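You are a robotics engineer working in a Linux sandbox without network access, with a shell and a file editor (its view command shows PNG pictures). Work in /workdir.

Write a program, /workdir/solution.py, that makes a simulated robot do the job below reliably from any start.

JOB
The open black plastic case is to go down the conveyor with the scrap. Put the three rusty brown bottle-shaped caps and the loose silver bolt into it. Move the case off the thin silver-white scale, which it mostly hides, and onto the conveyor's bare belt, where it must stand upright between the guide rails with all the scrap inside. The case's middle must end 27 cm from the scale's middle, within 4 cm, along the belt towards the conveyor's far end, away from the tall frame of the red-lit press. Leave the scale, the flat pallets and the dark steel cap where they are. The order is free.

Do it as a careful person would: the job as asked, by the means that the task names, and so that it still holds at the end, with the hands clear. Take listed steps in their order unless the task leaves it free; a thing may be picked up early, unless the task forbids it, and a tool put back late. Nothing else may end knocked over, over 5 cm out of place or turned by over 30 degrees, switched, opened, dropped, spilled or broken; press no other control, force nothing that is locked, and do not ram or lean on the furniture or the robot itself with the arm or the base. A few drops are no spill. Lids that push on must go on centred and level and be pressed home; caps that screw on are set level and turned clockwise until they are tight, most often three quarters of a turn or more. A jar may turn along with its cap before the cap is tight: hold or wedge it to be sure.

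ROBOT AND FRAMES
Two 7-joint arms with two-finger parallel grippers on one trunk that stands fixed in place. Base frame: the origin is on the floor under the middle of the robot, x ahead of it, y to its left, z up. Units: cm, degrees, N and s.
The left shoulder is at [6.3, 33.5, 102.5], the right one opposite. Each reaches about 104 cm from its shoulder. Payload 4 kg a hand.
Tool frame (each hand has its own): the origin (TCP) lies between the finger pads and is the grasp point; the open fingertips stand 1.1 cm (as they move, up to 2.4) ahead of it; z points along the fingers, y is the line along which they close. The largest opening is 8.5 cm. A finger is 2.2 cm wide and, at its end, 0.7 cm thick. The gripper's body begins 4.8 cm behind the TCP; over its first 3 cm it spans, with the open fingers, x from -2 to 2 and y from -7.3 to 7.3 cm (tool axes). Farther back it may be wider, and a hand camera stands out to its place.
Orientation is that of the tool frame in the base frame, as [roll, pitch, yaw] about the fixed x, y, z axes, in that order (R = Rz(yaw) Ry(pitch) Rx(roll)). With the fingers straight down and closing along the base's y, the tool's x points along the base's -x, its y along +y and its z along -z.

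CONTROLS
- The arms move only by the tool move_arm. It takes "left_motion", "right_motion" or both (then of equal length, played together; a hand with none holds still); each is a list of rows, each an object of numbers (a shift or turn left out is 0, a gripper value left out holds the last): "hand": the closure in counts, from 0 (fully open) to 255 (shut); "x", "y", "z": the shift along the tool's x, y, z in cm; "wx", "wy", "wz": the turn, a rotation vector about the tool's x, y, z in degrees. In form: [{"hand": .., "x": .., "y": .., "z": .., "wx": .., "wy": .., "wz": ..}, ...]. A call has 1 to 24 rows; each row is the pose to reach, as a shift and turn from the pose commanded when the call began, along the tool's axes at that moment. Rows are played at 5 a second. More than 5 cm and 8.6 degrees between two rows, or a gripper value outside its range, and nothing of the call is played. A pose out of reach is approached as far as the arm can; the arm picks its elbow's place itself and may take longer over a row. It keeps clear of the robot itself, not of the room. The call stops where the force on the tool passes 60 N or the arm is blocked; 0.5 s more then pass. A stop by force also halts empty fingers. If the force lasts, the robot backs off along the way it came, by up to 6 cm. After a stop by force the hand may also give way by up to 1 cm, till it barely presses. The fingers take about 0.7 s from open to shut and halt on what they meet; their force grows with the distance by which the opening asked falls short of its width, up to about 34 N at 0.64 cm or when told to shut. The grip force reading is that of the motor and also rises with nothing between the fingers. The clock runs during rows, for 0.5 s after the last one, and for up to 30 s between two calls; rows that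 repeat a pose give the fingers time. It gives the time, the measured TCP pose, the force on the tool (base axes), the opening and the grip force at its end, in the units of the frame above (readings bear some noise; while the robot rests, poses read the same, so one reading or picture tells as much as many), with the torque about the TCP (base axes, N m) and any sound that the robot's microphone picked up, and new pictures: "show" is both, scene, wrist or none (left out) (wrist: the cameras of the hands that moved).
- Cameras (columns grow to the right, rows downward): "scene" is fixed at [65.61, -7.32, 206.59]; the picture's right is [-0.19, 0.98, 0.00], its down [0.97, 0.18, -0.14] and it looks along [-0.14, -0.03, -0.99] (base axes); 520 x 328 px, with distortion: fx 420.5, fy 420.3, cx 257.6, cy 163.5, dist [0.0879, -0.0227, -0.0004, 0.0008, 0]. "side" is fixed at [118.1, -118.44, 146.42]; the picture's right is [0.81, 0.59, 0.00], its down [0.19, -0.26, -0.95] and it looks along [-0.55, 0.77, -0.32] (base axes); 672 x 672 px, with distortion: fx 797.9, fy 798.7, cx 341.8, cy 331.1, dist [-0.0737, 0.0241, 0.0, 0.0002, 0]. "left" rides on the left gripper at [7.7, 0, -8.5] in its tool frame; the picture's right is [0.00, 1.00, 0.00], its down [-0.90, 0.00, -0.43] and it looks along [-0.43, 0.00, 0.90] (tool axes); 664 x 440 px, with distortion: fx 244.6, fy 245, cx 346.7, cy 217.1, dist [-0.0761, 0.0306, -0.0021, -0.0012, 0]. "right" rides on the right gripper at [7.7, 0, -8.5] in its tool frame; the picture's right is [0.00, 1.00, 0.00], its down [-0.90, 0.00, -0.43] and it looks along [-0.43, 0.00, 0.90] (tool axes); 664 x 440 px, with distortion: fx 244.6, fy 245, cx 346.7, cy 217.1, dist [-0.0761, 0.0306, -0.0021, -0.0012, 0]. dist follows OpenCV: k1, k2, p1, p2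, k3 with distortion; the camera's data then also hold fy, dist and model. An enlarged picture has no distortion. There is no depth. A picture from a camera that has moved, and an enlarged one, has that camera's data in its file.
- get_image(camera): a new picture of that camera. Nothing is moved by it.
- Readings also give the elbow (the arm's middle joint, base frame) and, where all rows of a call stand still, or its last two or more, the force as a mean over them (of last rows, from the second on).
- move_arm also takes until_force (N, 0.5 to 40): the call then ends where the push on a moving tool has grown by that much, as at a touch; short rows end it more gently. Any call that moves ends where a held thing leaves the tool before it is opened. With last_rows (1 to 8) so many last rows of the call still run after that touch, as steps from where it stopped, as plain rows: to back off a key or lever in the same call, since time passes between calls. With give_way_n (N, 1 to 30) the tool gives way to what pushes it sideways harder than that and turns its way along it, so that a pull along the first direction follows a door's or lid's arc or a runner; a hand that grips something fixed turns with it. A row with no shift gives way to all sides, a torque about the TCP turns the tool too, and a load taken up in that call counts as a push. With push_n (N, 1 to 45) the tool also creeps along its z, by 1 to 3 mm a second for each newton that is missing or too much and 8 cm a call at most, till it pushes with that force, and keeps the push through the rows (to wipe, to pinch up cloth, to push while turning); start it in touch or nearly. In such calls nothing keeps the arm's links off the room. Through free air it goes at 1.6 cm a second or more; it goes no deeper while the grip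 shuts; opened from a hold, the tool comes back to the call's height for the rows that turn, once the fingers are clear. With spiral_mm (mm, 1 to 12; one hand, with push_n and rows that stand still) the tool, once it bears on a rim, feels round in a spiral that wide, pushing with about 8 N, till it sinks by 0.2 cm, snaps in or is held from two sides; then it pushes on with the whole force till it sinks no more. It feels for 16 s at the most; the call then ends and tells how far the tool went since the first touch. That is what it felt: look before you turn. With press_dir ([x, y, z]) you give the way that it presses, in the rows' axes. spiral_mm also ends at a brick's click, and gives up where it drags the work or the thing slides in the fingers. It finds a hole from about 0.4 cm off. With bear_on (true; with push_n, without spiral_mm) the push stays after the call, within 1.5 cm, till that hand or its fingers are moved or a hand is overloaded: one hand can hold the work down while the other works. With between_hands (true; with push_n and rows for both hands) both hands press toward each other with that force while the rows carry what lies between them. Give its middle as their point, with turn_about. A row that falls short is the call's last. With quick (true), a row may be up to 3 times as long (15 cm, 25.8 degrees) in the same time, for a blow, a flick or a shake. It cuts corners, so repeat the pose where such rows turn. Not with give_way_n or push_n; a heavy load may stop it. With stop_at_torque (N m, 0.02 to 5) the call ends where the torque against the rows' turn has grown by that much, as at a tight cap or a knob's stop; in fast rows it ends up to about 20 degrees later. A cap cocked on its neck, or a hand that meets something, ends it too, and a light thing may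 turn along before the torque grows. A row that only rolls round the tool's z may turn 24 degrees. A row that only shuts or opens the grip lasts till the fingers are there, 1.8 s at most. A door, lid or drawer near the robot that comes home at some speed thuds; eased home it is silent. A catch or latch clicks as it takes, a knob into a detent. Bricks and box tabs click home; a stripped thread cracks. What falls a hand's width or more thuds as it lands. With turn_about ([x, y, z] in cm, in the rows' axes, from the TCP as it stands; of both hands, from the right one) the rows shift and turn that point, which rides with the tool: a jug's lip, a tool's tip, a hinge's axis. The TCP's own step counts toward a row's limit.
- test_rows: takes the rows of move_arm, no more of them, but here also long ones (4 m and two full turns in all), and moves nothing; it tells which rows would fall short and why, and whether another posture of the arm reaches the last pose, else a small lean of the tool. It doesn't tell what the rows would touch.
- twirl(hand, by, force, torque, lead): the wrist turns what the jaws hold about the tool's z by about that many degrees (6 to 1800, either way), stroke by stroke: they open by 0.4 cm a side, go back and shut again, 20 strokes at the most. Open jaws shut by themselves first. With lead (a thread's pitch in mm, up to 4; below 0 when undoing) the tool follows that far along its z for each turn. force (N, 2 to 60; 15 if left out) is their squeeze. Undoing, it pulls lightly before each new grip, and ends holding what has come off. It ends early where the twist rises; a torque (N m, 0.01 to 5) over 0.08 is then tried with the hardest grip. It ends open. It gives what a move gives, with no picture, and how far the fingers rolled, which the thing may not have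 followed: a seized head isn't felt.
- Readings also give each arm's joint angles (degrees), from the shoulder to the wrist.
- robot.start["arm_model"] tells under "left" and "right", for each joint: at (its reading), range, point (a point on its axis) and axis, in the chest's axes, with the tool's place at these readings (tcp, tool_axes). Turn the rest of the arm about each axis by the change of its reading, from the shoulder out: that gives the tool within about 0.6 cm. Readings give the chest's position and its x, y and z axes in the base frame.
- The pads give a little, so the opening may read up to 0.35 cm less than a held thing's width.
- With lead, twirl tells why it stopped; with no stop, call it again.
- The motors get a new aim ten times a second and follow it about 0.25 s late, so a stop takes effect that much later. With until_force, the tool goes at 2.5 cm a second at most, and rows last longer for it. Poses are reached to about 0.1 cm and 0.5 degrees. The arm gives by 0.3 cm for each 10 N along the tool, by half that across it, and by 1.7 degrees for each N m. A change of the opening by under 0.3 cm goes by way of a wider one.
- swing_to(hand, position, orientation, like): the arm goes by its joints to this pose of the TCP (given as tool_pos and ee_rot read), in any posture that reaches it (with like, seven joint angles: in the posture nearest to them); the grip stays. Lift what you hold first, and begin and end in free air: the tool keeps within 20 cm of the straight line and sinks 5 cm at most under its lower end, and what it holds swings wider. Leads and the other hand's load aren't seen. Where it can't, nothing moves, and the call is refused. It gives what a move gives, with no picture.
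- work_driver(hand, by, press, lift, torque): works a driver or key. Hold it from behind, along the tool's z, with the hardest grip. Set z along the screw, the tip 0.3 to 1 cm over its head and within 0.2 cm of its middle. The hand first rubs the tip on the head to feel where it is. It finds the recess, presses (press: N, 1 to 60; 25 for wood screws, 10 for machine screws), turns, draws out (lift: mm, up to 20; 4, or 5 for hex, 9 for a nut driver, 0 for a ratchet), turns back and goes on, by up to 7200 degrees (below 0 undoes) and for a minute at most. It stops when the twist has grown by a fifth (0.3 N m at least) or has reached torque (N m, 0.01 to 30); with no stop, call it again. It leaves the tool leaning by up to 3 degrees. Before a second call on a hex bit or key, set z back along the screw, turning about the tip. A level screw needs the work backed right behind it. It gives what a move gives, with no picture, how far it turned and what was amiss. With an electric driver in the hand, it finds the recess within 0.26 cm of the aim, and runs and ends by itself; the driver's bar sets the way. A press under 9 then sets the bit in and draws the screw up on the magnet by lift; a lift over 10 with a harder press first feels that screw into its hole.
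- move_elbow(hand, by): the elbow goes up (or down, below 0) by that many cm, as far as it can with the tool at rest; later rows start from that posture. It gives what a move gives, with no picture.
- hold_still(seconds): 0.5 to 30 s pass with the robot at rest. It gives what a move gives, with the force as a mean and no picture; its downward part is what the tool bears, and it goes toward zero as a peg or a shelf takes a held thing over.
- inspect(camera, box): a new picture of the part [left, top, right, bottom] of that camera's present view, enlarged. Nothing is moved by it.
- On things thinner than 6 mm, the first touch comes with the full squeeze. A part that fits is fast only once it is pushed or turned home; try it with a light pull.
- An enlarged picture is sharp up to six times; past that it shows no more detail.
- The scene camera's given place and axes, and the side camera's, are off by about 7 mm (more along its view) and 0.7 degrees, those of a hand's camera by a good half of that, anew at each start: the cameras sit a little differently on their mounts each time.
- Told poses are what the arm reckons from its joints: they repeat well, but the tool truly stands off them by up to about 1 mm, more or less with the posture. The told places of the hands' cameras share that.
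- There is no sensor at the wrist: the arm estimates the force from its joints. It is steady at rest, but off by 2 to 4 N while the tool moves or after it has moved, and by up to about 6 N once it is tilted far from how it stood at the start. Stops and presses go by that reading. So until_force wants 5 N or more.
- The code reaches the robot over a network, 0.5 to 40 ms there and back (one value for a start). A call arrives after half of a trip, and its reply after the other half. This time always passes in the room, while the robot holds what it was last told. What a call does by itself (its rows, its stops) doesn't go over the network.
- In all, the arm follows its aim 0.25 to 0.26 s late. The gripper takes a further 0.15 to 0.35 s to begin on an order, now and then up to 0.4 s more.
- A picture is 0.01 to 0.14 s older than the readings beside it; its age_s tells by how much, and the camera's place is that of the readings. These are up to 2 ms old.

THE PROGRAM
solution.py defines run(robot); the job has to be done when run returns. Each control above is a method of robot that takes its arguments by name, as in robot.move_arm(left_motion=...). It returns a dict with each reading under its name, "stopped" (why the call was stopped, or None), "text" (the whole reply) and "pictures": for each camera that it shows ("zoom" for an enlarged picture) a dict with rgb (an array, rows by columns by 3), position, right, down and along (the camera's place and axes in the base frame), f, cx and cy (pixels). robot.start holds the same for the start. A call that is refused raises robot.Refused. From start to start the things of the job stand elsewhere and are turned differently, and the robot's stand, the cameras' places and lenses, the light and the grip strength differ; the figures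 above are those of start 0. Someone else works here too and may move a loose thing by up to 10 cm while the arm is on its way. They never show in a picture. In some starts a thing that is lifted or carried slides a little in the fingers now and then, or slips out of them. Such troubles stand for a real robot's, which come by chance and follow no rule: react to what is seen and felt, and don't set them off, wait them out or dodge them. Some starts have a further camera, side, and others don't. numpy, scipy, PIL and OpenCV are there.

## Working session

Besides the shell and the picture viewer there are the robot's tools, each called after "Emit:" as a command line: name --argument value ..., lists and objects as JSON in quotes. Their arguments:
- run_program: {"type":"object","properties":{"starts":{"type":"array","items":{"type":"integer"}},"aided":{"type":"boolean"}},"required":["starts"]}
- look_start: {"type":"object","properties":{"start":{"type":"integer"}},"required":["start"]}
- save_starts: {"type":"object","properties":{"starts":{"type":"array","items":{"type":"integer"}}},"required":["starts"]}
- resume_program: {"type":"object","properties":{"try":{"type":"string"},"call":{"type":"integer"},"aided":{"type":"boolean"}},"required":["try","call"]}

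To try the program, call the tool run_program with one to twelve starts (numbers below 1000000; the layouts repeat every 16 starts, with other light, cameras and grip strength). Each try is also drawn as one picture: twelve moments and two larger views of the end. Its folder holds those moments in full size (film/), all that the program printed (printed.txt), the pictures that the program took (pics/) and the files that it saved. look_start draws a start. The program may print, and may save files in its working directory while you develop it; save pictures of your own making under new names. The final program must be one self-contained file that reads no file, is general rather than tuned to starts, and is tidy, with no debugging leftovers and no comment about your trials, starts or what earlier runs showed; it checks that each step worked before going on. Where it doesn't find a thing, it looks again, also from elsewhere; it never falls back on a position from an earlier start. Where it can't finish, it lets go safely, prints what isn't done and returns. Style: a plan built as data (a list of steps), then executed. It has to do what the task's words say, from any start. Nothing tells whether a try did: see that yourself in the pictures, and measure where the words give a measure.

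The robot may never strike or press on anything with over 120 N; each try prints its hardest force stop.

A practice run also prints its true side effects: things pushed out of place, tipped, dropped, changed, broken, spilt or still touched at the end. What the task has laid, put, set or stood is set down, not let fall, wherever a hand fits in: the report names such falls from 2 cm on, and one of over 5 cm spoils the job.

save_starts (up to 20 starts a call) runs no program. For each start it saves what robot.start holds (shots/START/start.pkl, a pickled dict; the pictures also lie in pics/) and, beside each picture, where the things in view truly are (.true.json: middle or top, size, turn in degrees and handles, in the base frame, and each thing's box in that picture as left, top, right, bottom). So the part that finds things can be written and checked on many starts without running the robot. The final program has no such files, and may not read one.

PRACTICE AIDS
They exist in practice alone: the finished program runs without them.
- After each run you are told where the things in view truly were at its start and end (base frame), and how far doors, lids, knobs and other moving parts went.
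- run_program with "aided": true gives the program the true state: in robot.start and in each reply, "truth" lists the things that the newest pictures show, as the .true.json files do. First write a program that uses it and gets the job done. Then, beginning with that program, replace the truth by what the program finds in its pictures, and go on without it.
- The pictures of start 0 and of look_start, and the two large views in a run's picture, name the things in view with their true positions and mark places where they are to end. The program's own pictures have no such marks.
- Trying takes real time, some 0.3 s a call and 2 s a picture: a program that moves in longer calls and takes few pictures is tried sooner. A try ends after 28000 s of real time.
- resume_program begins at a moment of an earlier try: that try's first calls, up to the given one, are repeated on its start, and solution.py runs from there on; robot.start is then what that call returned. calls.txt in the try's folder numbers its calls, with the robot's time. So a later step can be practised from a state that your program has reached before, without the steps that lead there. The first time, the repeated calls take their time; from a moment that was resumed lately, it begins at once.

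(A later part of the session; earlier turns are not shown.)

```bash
            effort = np.r_[0, np.cumsum(np.maximum(length(moves[:, :3]) / step, length(moves[:, 3:]) / 6) + 1e-6)]
            marks = np.linspace(0, effort[-1], int(effort[-1]) + 2)[1:]
            poses += list(np.stack([np.interp(marks, effort, column) for column in leg.T], 1))
        return np.array(poses[1:])

    def play(self, rows, **options):
        try:
            self.reading = self.robot.move_arm(**{self.side + "_motion": rows}, **options)
        except self.robot.Refused as refusal:
            raise Setback(f"a move was refused: {refusal}")
        return self.reading["stopped"]

    def follow(self, corners, step, **options):
        """Moves through the corners and gives the reason if the arm was stopped."""
        poses = self.route([self.pose, *corners], step)
        for chunk in np.array_split(poses, -(-len(poses) // 22)):
            axes = tool_axes(self.pose)
            turns = Rotation.from_matrix(axes.T @ tool_axes(chunk)).as_rotvec(degrees=True)
            rows = np.c_[(chunk[:, :3] - self.pose[:3]) @ axes, turns]
            stopped = self.play([dict(zip(("x", "y", "z", "wx", "wy", "wz"), row)) for row in rows.tolist()], **options)
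            if stopped:
                return stopped
            if length(carried(self.pose, 10 * BALL) - carried(chunk[-1], 10 * BALL)).max() > 1.5:
                raise Setback(f"the {self.side} arm fell short of its aim")
        return None

    def move(self, *corners, step=4.0):
        stopped = self.follow(corners, step)
        if stopped:
            raise Setback(stopped)

    def feel(self, pose, force=7.0, step=0.5):
        """Moves slowly until it arrives or meets something twice in one place, and gives the way that was left."""
        left = np.inf
        for _ in range(6):
            if not self.follow([pose], step, until_force=force):
                return 0.0
            before, left = left, length(self.pose[:3] - pose[:3])
            if left < 0.2 or before - left < 0.3:
                break
        return left

    def grip(self, opening):
        """Sets the opening, or shuts the fingers with 0, and gives the opening that they came to."""
        row = {"hand": int(round(255 * (1 - opening / OPEN)))}
        for _ in range(3):
            before = self.opening
            if abs(before - opening) < 0.2:
                break
            self.play([row, row])
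            if abs(self.opening - before) < 0.1 or self.reading[self.side + "_grip_force"] > 20:
                break
        return self.opening

    def unfold(self):
        """Swings to the resting pose, into the posture that all other moves count on."""
        like = [-18, 15, 0, 65, 0, 80, 0]
        angles = Rotation.from_matrix(tool_axes(self.rest)).as_euler("xyz", degrees=True)
        try:
            self.reading = self.robot.swing_to(hand=self.side, position=self.rest[:3].tolist(),
                                               orientation=angles.tolist(), like=like)
        except self.robot.Refused:
            self.move(self.rest)

    def picture(self):
        return self.robot.get_image(camera=self.side)["pictures"][self.side]

    def view(self, held=None):
        """A new picture, with the hand masked out, and with it any balls (centres, radii) that it holds."""
        view = View(self.picture()).corrected(self.camera_error)
        for centres, radii in [hand_balls(self.opening)] + ([held] if held else []):
            ahead = centres[:, 2] > -7.5
            for centre, radius in zip(carried(self.pose, centres[ahead]), radii[ahead]):
                view.paint(view.clear, centre + (radius + 0.3) * BALL, 0)
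        return view
E
cat > src/p7_plan.py <<'E'


# ---------------------------------------------------------------- choosing grips and planning

@dataclass
class Grip:
    """A way to take hold of a part or of the case."""
    arm: Arm
    pose: np.ndarray
    opening: float
    cost: float


@dataclass
class Step:
    """One step of the plan: "stow" a part, "shift" a part to a spot, or "move case" to a spot."""
    action: str
    part: Part = None
    spot: Place = None


def crowding(gaps, wanted=1.5):
    """The cost of passing things this closely."""
    return np.where(gaps < 0.25, np.inf, 5 * np.maximum(wanted - gaps, 0) ** 2)


def hand_cost(world, poses, opening, level):
    """The cost of lowering the hand straight down to each pose, over a surface at the given level."""
    centres, radii = hand_balls(opening)
    balls, gaps = carried(poses, centres), np.full(len(poses), np.inf)
    for up in (0, 1.2, 2.5, 4, 6, 8, 10):
        free = gaps > 0.25
        if free.any():
            gaps[free] = np.minimum(gaps[free], (world.distance(balls[free] + up * UP, level) - radii).min(1))
    return crowding(gaps)


def reach_cost(arm, poses):
    strain = arm.strain(poses)
    return np.where(strain > 0, np.inf, 0.15 * np.maximum(strain + 3, 0))


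def part_width(part):
    return 2 * (BOLT_RADIUS if part.kind == "bolt" else CAP_RADIUS)


def part_grips(world, arm, part):
    """The arm's cheapest grip on the part for each way of holding it, the cheapest first."""
    if part.standing:
        spin, pitch, roll, height, opening = grid(world.belt.yaw + np.arange(0, 360, 15), (-24, -12, 0, 10, 18, 26, 34, 42),
                                                  [0], (3.9, 4.7), (6.6, 5.2)).T
        costs = abs(pitch - 6) / 20 + (height - 3.9) + 0.4 * (6.6 - opening)
        aims, ahead = part.at + height[:, None] * UP, 0.6
    else:
        bolt = part.kind == "bolt"
        flip, askew, pitch, roll, along, opening = grid(
            (0, 180), span(24, 12), span(40, 10), span(18 if bolt else 27, 9), span(1.2, 1.2) if bolt else [-1.1],
            (3.6, 2.6) if bolt else (6.2, 5.2)).T
        spin = part.place.yaw + flip + askew
        costs = abs(pitch) / 20 + abs(roll) / 7 + abs(askew) / 12 + abs(along) * bolt + 0.5 * (opening.max() - opening)
        costs[opening - part_width(part) < 1.4 + abs(askew) / 25] = np.inf
        aims = part.middle + along[:, None] * part.place.axes[:, 0]
        ahead = fingertip(part_width(part)) - (0.65 if bolt else 1.5)
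    poses = np.c_[aims, spin, pitch, roll]
    poses[:, :3] -= ahead * tool_axes(poses)[:, :, 2]
    costs += reach_cost(arm, poses) + reach_cost(arm, raised(poses, HOVER))
    for width in np.unique(opening):
        chosen = (opening == width) & np.isfinite(costs)
        if chosen.any():
            tips = np.concatenate([grid((-1.05, 1.05), (-w / 2 - 0.7, w / 2 + 0.7), [fingertip(w)]) for w in (width, part_width(part))])
            poses[chosen, 2] += np.maximum(part.at[2] + 0.15 - carried(poses[chosen], tips)[..., 2].min(1), 0)
            costs[chosen] += hand_cost(world.without(part), poses[chosen], width, part.at[2])
    grips = {}
    for index in np.argsort(costs)[:np.isfinite(costs).sum()]:
        hold = pitch[index], roll[index], aims[index, 2]
        grips.setdefault(hold, Grip(arm, poses[index], opening[index], costs[index]))
    return list(grips.values())


def as_held(part, grip):
    """The part as it sits once the fingers have shut on it and lined it up."""
    return replace(part, place=part.place.moved(yaw=wrap(grip.pose[3] - part.place.yaw, 180)))


def held_balls(part, grip):
    centres, radii = as_held(part, grip).balls()
    return (centres - grip.pose[:3]) @ tool_axes(grip.pose), radii


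def case_spots(world):
    """Places on the case's floor, and a cost that keeps its middle free for the next part."""
    local = grid(span(7, 1), span(8, 1), [WALL])
    return world.case.out(local), 0.25 * np.maximum(6.5 - length(local[:, :2]), 0)


def belt_spots(world, near, reach):
    """Places on the bare belt around a point, and a cost for their distance from it."""
    spots = world.belt.out(grid(span(8, 2), world.belt.into(near)[1] + span(reach, 2), [0]))
    spots = spots[[world.support(spot) == BELT_Z for spot in spots]]
    return spots, 0.1 * length((spots - near)[:, :2])


def best_release(world, part, grip, spots):
    """The cheapest way to set the gripped part down on one of the spots: its cost, the pose and the part there."""
    (points, costs), world = spots, world.without(part)
    index, spin = grid(range(len(points)), world.case.yaw + np.arange(0, 360, 15)).T
    if not len(index):
        return np.inf, None, None
    points, costs = points[index.astype(int)], costs[index.astype(int)]
    offsets = Rotation.from_rotvec((spin - grip.pose[3])[:, None] * UP, degrees=True).apply(grip.pose[:3] - part.at)
    poses = np.c_[points + offsets, spin, np.tile(grip.pose[4:], (len(spin), 1))]
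    rise = CASE_HEIGHT + 1 if world.in_case(points[0]) else HOVER
    costs = costs + reach_cost(grip.arm, poses) + reach_cost(grip.arm, raised(poses, rise))
    costs += abs(wrap(spin - grip.pose[3])) / 300
    centres, radii = held_balls(part, grip)
    checks = (lambda p: crowding((world.distance(carried(p, centres), points[0, 2]) - radii).min(1), 1.2),
              lambda p: hand_cost(world, p, part_width(part) + LET_GO, points[0, 2]))
    best = np.inf, None, None
    order = np.argsort(costs)[:np.isfinite(costs).sum()]
    for chunk in np.array_split(order, len(order) // 500 + 1):
        for check in checks:
            chunk = chunk[costs[chunk] < best[0]]
            if len(chunk):
                costs[chunk] += check(poses[chunk])
        if len(chunk) and costs[chunk].min() < best[0]:
            pick = chunk[costs[chunk].argmin()]
            place = Place(points[pick], as_held(part, grip).place.yaw + spin[pick] - grip.pose[3])
            best = costs[pick], poses[pick], replace(part, place=place)
    return best


def best_transfer(world, arms, part, spots):
    """The grip with which the part gets to one of the spots most easily, with the whole cost, or None."""
    best = None
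    for grip in sorted((grip for arm in arms for grip in part_grips(world, arm, part)), key=lambda grip: grip.cost):
        if best and grip.cost + 0.6 > best.cost:
            break
        cost = grip.cost + best_release(world, part, grip, spots)[0]
        if cost < (best.cost if best else np.inf):
            best = replace(grip, cost=cost)
    return best


def case_goal(world):
    """Where the case is to stand: along the belt from the scale, and clear of the belt's edges."""
    x, y, _ = world.belt.into(world.scale.at)
    room = BELT_HALF - CASE_HALF[0] - 1.1
    return world.belt.moved(np.clip(x, -room, room), y + GOAL_DISTANCE + 0.3)


def case_arrived(world):
    return length((world.case.at - case_goal(world).at)[:2]) < 1.8 and abs(wrap(world.case.yaw - world.belt.yaw)) < 8


def case_poses(case, spot, pose):
    """The tool's poses that lift the case, gripped at pose, carry it over to the spot and set it down."""
    down = np.r_[spot.out(case.into(pose[:3])), pose[3] + wrap(spot.yaw - case.yaw), pose[4:]]
    lifted = raised(pose, CASE_LIFT)
    return np.array([lifted, at_least(down, lifted[2]), down])


def best_case_grip(world, arms, spot):
    """The cheapest grip on a plain wall's middle by which one arm can carry the case to the spot, or None."""
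    grips, rim = [], CASE_HALF - WALL / 2
    for arm in arms:
        for x, y, along in ((-rim[0], 0, 90), (rim[0], 0, 90), (0, rim[1], 0)):
            for flip, pitch in grid((0, 180), span(30, 10)):
                pose = np.r_[world.case.out([x, y, CASE_HEIGHT - 2]), world.case.yaw + along + flip, pitch, 0]
                lifted, over, down = case_poses(world.case, spot, pose)
                cost = abs(pitch) / 20 + reach_cost(arm, np.r_[[pose, down], np.linspace(lifted, over, 7)]).max() + abs(y) / 20
                centres, radii = hand_balls(WALL_OPENING)
                cost += crowding((world.distance(carried(pose, centres), case=False) - radii).min(), 1.0)
                grips.append(Grip(arm, pose, WALL_OPENING, cost))
    return min((grip for grip in grips if np.isfinite(grip.cost)), key=lambda grip: grip.cost, default=None)


def in_the_way(world, part, spot):
    """Whether the case would come near the part on its way to the spot."""
    centres, radii = part.balls()
    passes_over = (centres[:, 2] + radii).max() < world.case.at[2] + CASE_LIFT - 2
    shares = [1] if passes_over else np.linspace(0.2, 1, 9)
    places = [Place(world.case.at + share * (spot.at - world.case.at), spot.yaw) for share in shares]
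    return any((outline_distance(place.into(centres), CASE_HALF) - radii).min() < 1.5 for place in places)


def relay_spot(world, arms, part):
    """A spot on the belt to which one arm can bring the part, and from which one can stow it, or None."""
    middle = world.belt.into(world.case.at)[1]
    for y, x in grid((22, -22, 27, -27, 32), (-4, 2)):
        spots = belt_spots(world, world.belt.out([x, middle + y, 0]), 2)
        grip = best_transfer(world, arms, part, spots)
        if grip:
            there = best_release(world, part, grip, spots)[2]
            if best_transfer(world.without(part), arms, there, case_spots(world)):
                return there.place
    return None


def make_plan(world, arms):
    """The steps that are left. Each part is stowed before or after the case's move, whichever is easier."""
    goal, arrived = case_goal(world), case_arrived(world)
    moved = world.with_case_at(goal)
    blocking = [part for part in world.loose if not arrived and in_the_way(world, part, goal)]
    moved.loose = [part for part in world.loose if part not in blocking]
    before, after, way_clear = [], [], True
    for part in world.loose:
        now = best_transfer(world, arms, part, case_spots(world))
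        later = None if arrived or part in blocking else best_transfer(moved, arms, part, case_spots(moved))
        if now and (not later or now.cost < later.cost + 0.5):
            before.append((now.cost - 2 * (part.kind == "bolt"), [Step("stow", part)]))
        elif later or not (arrived or part in blocking):
            after.append((later.cost - 2 * (part.kind == "bolt") if later else np.inf, [Step("stow", part)]))
        else:
            spot = relay_spot(world, arms, part)
            if spot:
                before.append((np.inf, [Step("shift", part, spot), Step("stow", part)]))
            way_clear &= bool(spot)
    before, after = ([step for _, steps in sorted(group, key=lambda entry: entry[0]) for step in steps] for group in (before, after))
    return before + [Step("move case", spot=goal)] + after if way_clear and not arrived else before
E
cat > src/p8_job.py <<'E'


# ---------------------------------------------------------------- doing the job

class Job:
    def __init__(self, robot):
        self.robot, self.world = robot, None
        self.arms = [Arm(robot, "left"), Arm(robot, "right")]
        self.busy = None
        self.way_down = None

    @property
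    def free_height(self):
        """The TCP's height at which an empty hand passes over everything."""
        return BELT_Z + SCALE_HEIGHT + CASE_HEIGHT + 5

    def use(self, arm):
        """Gives the belt over to this arm, or to none; the one that had it goes to rest."""
        if self.busy and self.busy is not arm:
            self.busy.move(at_least(self.busy.pose, self.free_height), self.busy.rest)
        self.busy = arm

    def travel(self, arm, pose, height, step=4.0):
        """Goes up to the height and over to the place above the pose."""
        self.use(arm)
        arm.move(at_least(arm.pose, height), at_least(pose, height), step=step)

    # Looking

    def look_at(self, point, arms=None, pitch=13, height=39, held=None):
        """A picture of the belt around a point, from above it and clear of the fingers, or None."""
        spins, pitches, heights = grid(span(90, 15), np.arange(-19, 54, 4), (height, height - 5)).T
        poses = np.c_[np.zeros((len(spins), 3)), self.world.belt.yaw + spins, pitches, 0 * spins]
        if self.world.belt.into([0, 0, 0])[0] > 0:
            poses[:, 3] += 180
        sights = tool_axes(poses) @ CAMERA_AXES @ [0, -0.27, 1]
        poses[:, :3] = [*point[:2], BELT_Z] + sights * (heights / sights[:, 2])[:, None] - tool_axes(poses) @ CAMERA_AT
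        costs = abs(pitches - pitch) + 0.4 * abs(spins) + height - heights
        options = [(costs + reach_cost(arm, poses) + 0.1 * length(point - arm.shoulder) + 2 * (arm is not self.busy), arm)
                   for arm in arms or self.arms]
        costs, arm = min(options, key=lambda option: option[0].min())
        if not np.isfinite(costs.min()):
            return None
        self.travel(arm, poses[costs.argmin()], self.free_height)
        return arm.view(held)

    def look_along(self, y, **how):
        return self.look_at(self.world.belt.out([0, y, 0]), **how)

    def scene(self):
        return View(self.robot.get_image(camera="scene")["pictures"]["scene"])

    def get_ready(self):
        """Finds the belt, its direction, the case and the scale, and calibrates the hand cameras."""
        scenes = [View(self.robot.start["pictures"]["scene"])]
        for arm in self.arms:
            arm.grip(OPEN)
            arm.unfold()
            arm.camera_error = mount_error([self.robot.start["pictures"][arm.side], arm.picture()])
        scenes.append(self.scene())
        for scene in scenes:
            belt, clarity = find_belt(scene)
            case, likeness = spot_case(scene, belt)
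            self.world = World(belt, case)
            if clarity > 0.2 and likeness > 0.8 and self.place_case(self.look_at(case.at), 12):
                break
        else:
            self.world = None
            raise Setback("the case wasn't found on the conveyor")
        world = self.world
        middle = world.belt.into(world.case.at)[1]
        views = [view for view in (self.look_along(middle + y) for y in (-24, 24)) if view]
        world.belt = refit_belt(views, world.belt, 4)[0]
        gaps = [world.belt.into(pallet.at)[1] - middle for pallet in find_pallets(views, world)]
        if min(gaps, key=abs, default=-1) > 0:
            world.belt, world.case = world.belt.moved(yaw=180), world.case.moved(yaw=180)
        beyond = max(views, key=lambda view: world.belt.into(view.origin)[1])
        beyond = beyond.masked(surfaces(beyond, world) == BELT_Z)
        world.scale = locate(SCALE_END, [beyond], world.case.at_height(BELT_Z).moved(y=2), 1.5, 3)[0]

    def place_case(self, view, reach):
        """Updates the case's place from a view of its rim, and tells whether the rim was there."""
        world = self.world
        if view is None:
            return False
        case, clarity = locate(CASE_RIM, [view], world.case, 1.2, 1.2, span(2, 2), step=0.15)
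        if clarity < RIM_CLEAR and reach:
            rough = [locate(CASE_RIM, [view], world.case.at_height(z), 6, reach, span(24, 3), step=0.4)
                     for z in (BELT_Z, BELT_Z + SCALE_HEIGHT)]
            case, clarity = max(rough, key=lambda entry: entry[1])
        if clarity > RIM_CLEAR:
            self.world = world.with_case_at(case)
        return clarity > RIM_CLEAR

    def find_case(self, arms=None, held=None):
        """Looks down on the case, from several places if need be, and gives the view."""
        for y in (0, -12, 12, -26, 26):
            view = self.look_at(self.world.case.out([0, y, 0]), arms, held=held)
            if self.place_case(view, 12 + abs(y)):
                return view
        raise Setback("the case isn't to be seen upright on the belt")

    def survey(self):
        """Looks over the belt and into the case, and from more places as long as scrap is missing."""
        into_case = self.find_case()
        world, views = self.world, [into_case]
        case, scale = (world.belt.into(place.at)[1] for place in (world.case, world.scale))
        stations = [case - 22, case + 22]
        stations += [y for y in (scale - 22, scale + 52) if min(abs(y - other) for other in stations) > 14]
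        for stations, pitch in ((sorted(stations), 13), (scale + np.arange(80, -60, -26), 25), (scale + np.arange(-36, 70, 26), 1)):
            views += [view for view in (self.look_along(y, pitch=pitch) for y in stations) if view]
            self.take_stock(into_case, views)
            if not self.missing():
                break

    def take_stock(self, into_case, views):
        world = self.world
        world.belt = refit_belt(views, world.belt, 0.6)[0]
        if abs(world.scale.into(world.case.at)[1]) > CASE_HALF[1] + SCALE_HALF[1]:
            above = min(views, key=lambda view: length(view.origin - world.scale.at))
            above = above.masked(surfaces(above, replace(world, scale=None)) == BELT_Z)
            scale, clarity = locate(SCALE_TOP, [above], world.scale, 3, 8, span(4, 2))
            world.scale = scale if clarity > 0.5 else world.scale
        world.pallets = find_pallets(views, world)
        world.others = find_caps(views, world, olive)
        bolts = [part for part in world.stowed if part.kind == "bolt"]
        world.stowed = find_stowed_caps(into_case, world)
        world.loose = find_caps(views, world)[:CAP_COUNT]
        bolt = find_bolt([into_case], world, world.case, CASE_HALF) or (bolts[0] if bolts else find_bolt(views, world))
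        if bolt:
            (world.stowed if world.in_case(bolt.at) else world.loose).append(bolt)

    def missing(self):
        """The kinds of the parts that are neither in the case nor to be seen outside it."""
        kinds = [part.kind for part in self.world.loose + self.world.stowed]
        return ["cap"] * (CAP_COUNT - kinds.count("cap")) + ["bolt"] * (1 - kinds.count("bolt"))

    def sight(self, view, part):
        """Updates the part's place from a close view, and tells whether it was there."""
        if part.kind == "bolt":
            seen = find_bolt([view], self.world, part.place, (15, 15))
        else:
            rest = [other for other in self.world.loose if other is not part and other.kind == "cap"]
            caps = [cap for cap in find_caps([view], self.world) if length(cap.at - part.at) < 13
                    and all(length(cap.at - other.at) > 2 for other in rest)]
            seen = min(caps, key=lambda cap: length(cap.at - part.at), default=None)
        if seen:
            part.place, part.standing = seen.place, seen.standing
        return seen is not None

    # Handling the scrap

    def reach_for(self, part, spots):
        """Brings an open hand just over the part, following it if it has been moved, and gives the grip."""
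        for _ in range(5):
            grip = best_transfer(self.world, self.arms, part, spots())
            if not grip:
                raise Setback(f"no hand can get at the {part.kind} and take it where it is to go")
            was = replace(part)
            self.travel(grip.arm, grip.pose, self.free_height)
            grip.arm.grip(OPEN)
            self.sight(grip.arm.view(), part)
            if part.near(was):
                grip.arm.grip(grip.opening)
                if grip.arm.feel(raised(part.followed(was, grip.pose), HOVER)):
                    raise Setback(f"the hand met something on its way down to the {part.kind}")
                if not self.sight(grip.arm.view(), part):
                    raise Setback(f"the {part.kind} isn't where it was seen")
                if part.near(was):
                    return replace(grip, pose=part.followed(was, grip.pose))
        raise Setback(f"the {part.kind} is seen in another place at every look")

    def holds(self, arm, part):
        return -0.45 < arm.opening - part_width(part) < 1.1

    def transfer(self, part, spots):
        """Picks the part up, sets it down on the best of the spots, and gives it as it then stands."""
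        grip = self.reach_for(part, spots)
        arm = grip.arm
        if arm.feel(grip.pose, step=0.4) > 0.5:
            raise Setback(f"the fingers met something beside the {part.kind}")
        arm.grip(0)
        if not self.holds(arm, part):
            raise Setback(f"the fingers didn't get hold of the {part.kind}")
        self.way_down, held = grip.pose, held_balls(part, grip)
        height = self.world.case.at[2] + CASE_HEIGHT + 3 + grip.pose[2] - part.at[2]
        _, pose, there = best_release(self.world, part, grip, spots())
        for _ in range(4):
            if pose is None:
                break
            self.travel(arm, pose, height, step=3.0)
            case = self.world.case
            if self.world.in_case(there.at) and not self.place_case(arm.view(held), 0):
                self.find_case([arm], held)
            if not self.holds(arm, part):
                raise Setback(f"the {part.kind} slipped from the fingers")
            if length(self.world.case.at - case.at) < 0.6:
                if not arm.feel(raised(pose, 1.5)) > 1.5 and arm.feel(raised(pose, -0.4), step=0.25) < 3.4:
                    break
                self.world.stowed = find_stowed_caps(self.find_case([arm], held), self.world) + [
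                    other for other in self.world.stowed if other.kind == "bolt"]
                self.world.others.append(there)
            _, pose, there = best_release(self.world, part, grip, spots())
        else:
            pose = None
        if pose is None:
            raise Setback(f"there is no room to set the {part.kind} down")
        if not self.holds(arm, part):
            raise Setback(f"the {part.kind} slipped from the fingers")
        self.way_down = None
        arm.grip(part_width(part) + LET_GO)
        self.world = self.world.without(part)
        part.place = there.place
        (self.world.stowed if self.world.in_case(part.at) else self.world.loose).append(part)
        arm.move(at_least(arm.pose, self.free_height), step=2.0)
        arm.grip(OPEN)
        return arm

    def stow(self, step):
        arm = self.transfer(step.part, lambda: case_spots(self.world))
        view, caps = self.find_case([arm]), [part for part in self.world.stowed if part.kind == "cap"]
        if len(find_stowed_caps(view, self.world)) < len(caps):
            raise Setback("a cap isn't to be seen in the case")
        if step.part.kind == "bolt" and not find_bolt([view], self.world, self.world.case, CASE_HALF):
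            raise Setback("the bolt isn't to be seen in the case")

    def shift(self, step):
        self.transfer(step.part, lambda: belt_spots(self.world, step.spot.at, 2))

    # Handling the case

    def move_case(self, step):
        for _ in range(4):
            case, grip = self.world.case, best_case_grip(self.world, self.arms, step.spot)
            if not grip:
                raise Setback("no arm can carry the case to its goal")
            arm = grip.arm
            self.travel(arm, raised(grip.pose, 7), self.free_height)
            if not self.place_case(arm.view(), 0):
                self.find_case()
            elif length(self.world.case.at - case.at) < 1:
                break
        else:
            raise Setback("the case is seen in another place at every look")
        pose = case_poses(case, self.world.case, grip.pose)[-1]
        arm.grip(grip.opening)
        if arm.feel(pose) > 0.5 or abs(arm.grip(0) - WALL) > 0.3:
            raise Setback("the fingers didn't get hold of the case's wall")
        lifted, over, down = case_poses(self.world.case, step.spot, pose)
        hold = Place(pose[:3], pose[3])
        offset, turned = hold.into(self.world.case.at), self.world.case.yaw - pose[3]
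        try:
            arm.move(lifted, step=1.0)
            arm.move(over, step=2.0)
            if arm.feel(raised(down, -0.3), force=10, step=0.3) > 1.5:
                raise Setback("the case met something before it was down")
        finally:
            at = Place(arm.pose[:3], arm.pose[3]).out(offset)
            on_scale = abs(self.world.scale.into(at)[1]) < SCALE_HALF[1]
            self.world = self.world.with_case_at(Place([*at[:2], BELT_Z + SCALE_HEIGHT * on_scale], arm.pose[3] + turned))
        arm.grip(grip.opening)
        arm.move(at_least(arm.pose, self.free_height), step=2.0)
        arm.grip(OPEN)

    # The whole

    def let_go(self):
        """Sets down what the busy hand holds, and lifts the open hand clear."""
        arm = self.busy
        if arm is None:
            return
        if arm.opening > 0.15 and arm.reading[arm.side + "_grip_force"] > 8:
            if self.way_down is not None:
                self.travel(arm, self.way_down, self.free_height + 3)
            below = arm.pose if self.way_down is None else self.way_down
            arm.feel(raised(below, BELT_Z + 2 - below[2]), force=10)
        self.way_down = None
        arm.grip(min(OPEN, max(arm.opening + LET_GO, 2.0)))
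        arm.follow([at_least(arm.pose, self.free_height)], 2.0)
        arm.grip(OPEN)

    def left_undone(self):
        if self.world is None:
            return ["nothing was moved"]
        notes = [f"a {part.kind} is still outside the case" for part in self.world.loose]
        notes += [f"a {kind} wasn't found" for kind in self.missing()]
        return notes + ([] if case_arrived(self.world) else ["the case isn't at its goal"])


def run(robot):
    job = Job(robot)
    actions = {"stow": job.stow, "shift": job.shift, "move case": job.move_case}
    for _ in range(ROUNDS):
        try:
            job.let_go()
            if job.world is None:
                job.get_ready()
            job.survey()
            plan = make_plan(job.world, job.arms)
            if not plan:
                break
            for step in plan:
                actions[step.action](step)
        except Setback as setback:
            print(f"Looking again: {setback}")
    try:
        job.let_go()
        job.use(None)
    except Setback as setback:
        print(f"The hand isn't back at rest: {setback}")
    undone = job.left_undone()
    print("Not done: " + "; ".join(undone) if undone else "Done: the case stands at its goal with all the scrap in it.")
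E
python3 - <<'E'
s=open('/workdir/src/p1_head.py').read()
s=s.replace("OPEN = 8.5\n","OPEN, WALL_OPENING, LET_GO = 8.5, 4.0, 1.2\nHOVER, CASE_LIFT = 6.5, 3.0\nRIM_CLEAR = 0.55\nROUNDS = 10\n")
open('/workdir/src/p1_head.py','w').write(s)
s=open('/workdir/src/p3_world.py').read()
s=s.replace('''    def balls(self):''','''    def near(self, other):
        """Whether a grip that was chosen for the other sighting of this part still suits it."""
        aligned = self.standing or abs(wrap(self.place.yaw - other.place.yaw, 180 if self.kind == "bolt" else 360)) < 13
        return self.standing == other.standing and aligned and length(self.at - other.at) < 0.7

    def followed(self, other, pose):
        """A tool pose that was chosen for the other sighting, moved along to this one."""
        return pose + np.r_[self.at - other.at, 0 if self.standing else wrap(self.place.yaw - other.place.yaw, 180), 0, 0]

    def balls(self):''')
open('/workdir/src/p3_world.py','w').write(s)
s=open('/workdir/src/p4_find.py').read()
a=s.index('def mount_error'); b=s.index('def locate')
s=s[:a]+'''def mount_error(pictures):
    """How a hand's camera sits off its given place, from its pictures of the open finger pads."""
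    views, tool = [View(picture) for picture in pictures], Place([0, 0, 0])
    for view in views:
        view.origin, view.axes = CAMERA_AT, CAMERA_AXES
    shifts = grid(*[span(1.5, 0.15)] * 3)
    scores = sum(PADS.scores(view, tool, shifts, gap=3, full=0.4) for view in views)
    rough = np.r_[-shifts[scores.argmax()] @ CAMERA_AXES, 0, 0, 0]
    return rough + PADS.fit(lambda change: [(view.corrected(rough + change), tool) for view in views], [0.5] * 3 + [0.3] * 3)


'''+s[b:]
open('/workdir/src/p4_find.py','w').write(s)
E
cat > dbg.py <<'E'


# ---- development wrapper (not part of the final program)
import pickle as _pk, time as _tm
np.set_printoptions(precision=2, suppress=True, linewidth=220)
_LOG = []; _TXT = []; _SNAP = []; _TR = {}
def _say(*a): _TXT.append(' '.join(str(x) for x in a))
def _ps(p): return f"{p.kind}{'|' if p.standing else '_'}{p.at.round(1)}{wrap(p.place.yaw):.0f}"
class _Rec:
    def __init__(s, r): s.r = r; s.start = r.start; s.Refused = r.Refused
    def __getattr__(s, n):
        def f(**k):
            try: o = getattr(s.r, n)(**k)
            except s.Refused as e:
                _LOG.append((n, k, str(e))); _say('  REFUSED', n, e); raise
            _LOG.append((n, k, dict(o)))
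            if n in ('move_arm', 'swing_to'):
                h = k.get('hand') or ('left' if 'left_motion' in k else 'right')
                _say(f"    #{len(_LOG)} {n} {h} t={o['t']} rows={len(k.get(h+'_motion',[]))} uf={k.get('until_force')} p={o[h+'_tool_pos']} F={o[h+'_force']} w={o[h+'_grip_width']}/{o[h+'_grip_force']} q={np.round(o[h+'_joint angles']).astype(int).tolist()}", ('STOP ' + o['stopped'][:110]) if o['stopped'] else '', [l for l in o['text'].split('\n') if 'sound' in l or 'heard' in l] or '')
            else: _say(f"    #{len(_LOG)} {n} {k}")
            for t in o.get('truth', []) or []:
                if 'conveyor' in t['name'] or 'button' in t['name']: continue
                key = (t['name'], tuple(t['centre']), t['tilt'])
                if key not in _TR: _TR[key] = 1; _say('      true', t['name'], t['centre'], t['yaw'], t['tilt'])
            return o
        return f
def _trace(owner, name, fmt, snap=False):
    g = owner if isinstance(owner, dict) else None
    f = g[name] if g else getattr(owner, name)
    def w(*a, **k):
        t = _tm.process_time(); o = f(*a, **k); _say(f'  {name} ({_tm.process_time()-t:.1f}s)', fmt(o, *a)); return o
    if g: g[name] = w
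    else: setattr(owner, name, w)
_G = globals()
_trace(_G, 'make_plan', lambda o, *a: [(s.action, s.part and _ps(s.part)) for s in o])
_trace(_G, 'mount_error', lambda o, *a: o)
_trace(_G, 'locate', lambda o, ol, *a: f"{[k for k,v in _G.items() if v is ol][0]} {o[0].at} {o[0].yaw:.1f} score {o[1]:.2f}")
_trace(_G, 'bolt_sightings', lambda o, *a: [(round(s, 2), _ps(p)) for s, p in o[:4]])
_trace(_G, 'find_stowed_caps', lambda o, *a: [_ps(p) for p in o])
_trace(_G, 'best_case_grip', lambda o, *a: o and f"{o.arm.side} {o.pose} {o.cost:.2f}")
_trace(Job, 'take_stock', lambda o, j, *a: f"loose {[_ps(p) for p in j.world.loose]} stowed {[_ps(p) for p in j.world.stowed]} others {[_ps(p) for p in j.world.others]} pallets {[p.at[:2].round(1).tolist() for p in j.world.pallets]}")
_trace(Job, 'sight', lambda o, j, v, p, *a: f"{o} {_ps(p)}")
_trace(Job, 'reach_for', lambda o, *a: f"{o.arm.side} {o.pose} open {o.opening} cost {o.cost:.2f}")
_run = run; _print = print
def print(*a): _say('>>', *a); _print(*[str(x)[:150] for x in a])
def run(robot):
    try: _run(_Rec(robot))
    finally:
        open('trace.txt', 'w').write('\n'.join(_TXT) + '\n')
        def pack(o):
            if isinstance(o, str): return o
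            o = dict(o); o['pictures'] = {c: dict(p, rgb=cv2.imencode('.png', p['rgb'])[1]) for c, p in o['pictures'].items()}; return o
        _pk.dump((pack(robot.start), [(n, k, pack(o)) for n, k, o in _LOG]), open('log.pkl', 'wb'))
E
cat > build.sh <<'E'
cd /workdir; if [ "$1" = clean ]; then cat src/p*.py > solution.py; else cat src/p*.py dbg.py > solution.py; fi; python3 -c "import solution"
E
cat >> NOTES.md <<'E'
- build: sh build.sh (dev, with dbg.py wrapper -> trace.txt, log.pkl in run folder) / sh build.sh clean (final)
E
sh build.sh
cat > t_plan.py <<'E'
from tl import *
class R: pass
def mk(s):
    d,T=load(s); r=R(); r.start=d; arms=[Arm(r,'left'),Arm(r,'right')]
    B,C=truth(T); B=B.moved(.3,0,1.25); S=C.moved(y=2).at_height(83.5)
    w=World(B,C,S,[S.moved(-1.1,58.9,1.25),S.moved(.8,-34.2,1.25),S.moved(-1.5,77.6,1.25)])
    for t in T:
        if t['name'] in('rusty cap','bolt'): w.loose.append(Part(t['name'].split()[-1],Place([*t['centre'][:2],t['foot_top_z'][0]],t['yaw']),t['name']!='bolt'))
    return w,arms
def simulate(w,arms):
    out=[];ok=True
    for rnd in range(4):
        t=time.time(); plan=make_plan(w,arms)
        if not plan: break
        out.append(f'[{time.time()-t:.0f}s]')
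        for st in plan:
            if st.action=='move case':
                g=best_case_grip(w,arms,st.spot)
                if not g: out.append('CASE FAIL'); break
                out.append(f"CASE {g.arm.side[0]}{w.case.into(g.pose[:3])[:2].round()} p{g.pose[4]:.0f}"); w=w.with_case_at(st.spot)
            else:
                sp=case_spots(w) if st.action=='stow' else belt_spots(w,st.spot.at,2)
                g=best_transfer(w,arms,st.part,sp)
                if not g: out.append(f'FAIL {st.part.kind}{st.part.at}'); break
                c,pose,there=best_release(w,st.part,g,sp); w=w.without(st.part); st.part.place=there.place
                (w.stowed if st.action=='stow' else w.loose).append(st.part)
                out.append(f"{'SHIFT ' if st.action=='shift' else ''}{st.part.kind} {g.arm.side[0]} p{g.pose[4]:.0f}{f'r{g.pose[5]:.0f}' if g.pose[5] else ''} {g.cost-c:.1f}+{c:.1f};")
    return (not w.loose and case_arrived(w)),' '.join(out)
if __name__=='__main__':
    for s in range(16): print(s,*simulate(*mk(s)),flush=True)
E
python3 t_plan.py
```

```text
/dev/vda        252G  2.0G   80G   3% /
0 True [2s] cap r p0 0.4+0.2; cap r p34 1.6+0.0; CASE r[-10.   0.] p10 bolt l p0 1.3+0.7; cap l p18 0.6+0.9;
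1 True [1s] bolt r p0 0.2+0.7; cap r p26 1.1+0.0; cap r p34 1.4+0.3; CASE r[-10.   0.] p0 cap l p0 0.3+0.9;
2 True [2s] cap r p10 0.4+0.3; cap r p18 0.7+0.3; CASE r[-10.   0.] p0 bolt l p10r-9 2.0+0.3; cap l p10 0.2+0.9;
3 True [1s] cap r p10 0.2+0.4; cap l p34 1.4+0.5; FAIL bolt[53.6 -2.1 83.5] [1s] CASE r[-10.   0.] p10 cap l p10 0.2+0.3; FAIL bolt[53.6 -2.1 83.5] [0s] SHIFT bolt r p40r18 14.1+0.7; bolt l p0 2.1+1.0;
4 True [1s] cap r p10 0.2+0.2; bolt l p40 2.1+0.3; cap r p10 0.4+0.4; CASE r[-10.   0.] p0 cap l p10 0.2+0.7;
5 True [1s] bolt r p-10 0.5+0.1; cap r p18 0.6+0.1; cap r p26 1.0+0.3; CASE r[-10.   0.] p0 cap r p10 0.2+0.9;
6 True [2s] bolt r p10r9 2.3+0.4; cap r p18 0.6+0.2; CASE r[-10.   0.] p10 cap l p18 0.6+0.4; cap l p26 1.3+1.7;
7 True [2s] cap r p10 0.3+0.2; cap r p10 0.2+0.3; CASE r[-10.   0.] p0 bolt l p20 1.0+0.5; cap l p10 0.2+1.3;
8 True [0s] bolt l p0 0.0+0.6; cap l p10 0.2+0.1; cap l p10 0.2+0.4; cap l p26 1.1+0.3; CASE l[10.  0.] p0
9 True [1s] bolt r p0 0.0+0.6; cap r p10 0.2+0.3; cap r p18 0.7+0.3; CASE r[-10.   0.] p0 cap l p0 0.3+0.9;
10 True [1s] bolt r p10r9 1.8+0.4; cap r p10 0.2+0.3; cap r p26 1.0+0.5; CASE r[-10.   0.] p0 cap l p10 0.2+1.1;
11 True [1s] cap r p10 0.2+0.3; cap r p10 0.2+0.5; bolt r p20r-18 3.6+0.2; CASE r[-10.   0.] p0 cap l p18 0.6+0.4;
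12 True [1s] bolt r p20 1.0+0.2; cap r p18 0.7+0.2; cap r p34 1.4+0.1; CASE r[-10.   0.] p10 cap l p10 0.2+0.8;
13 True [1s] bolt r p-10r9 2.1+0.1; cap r p10 0.2+0.3; cap r p10 0.2+0.3; CASE r[-10.   0.] p0 cap l p10 0.2+1.1;
14 True [1s] bolt r p-10 1.9+0.2; cap r p10 0.2+0.2; CASE r[-10.   0.] p0 cap r p0 0.3+0.5; cap l p18 0.6+0.6;
15 True [2s] bolt r p20 1.0+0.1; cap r p10 0.2+0.2; cap r p10 0.2+0.3; CASE r[-10.   0.] p0 cap l p18 0.6+0.4;
```

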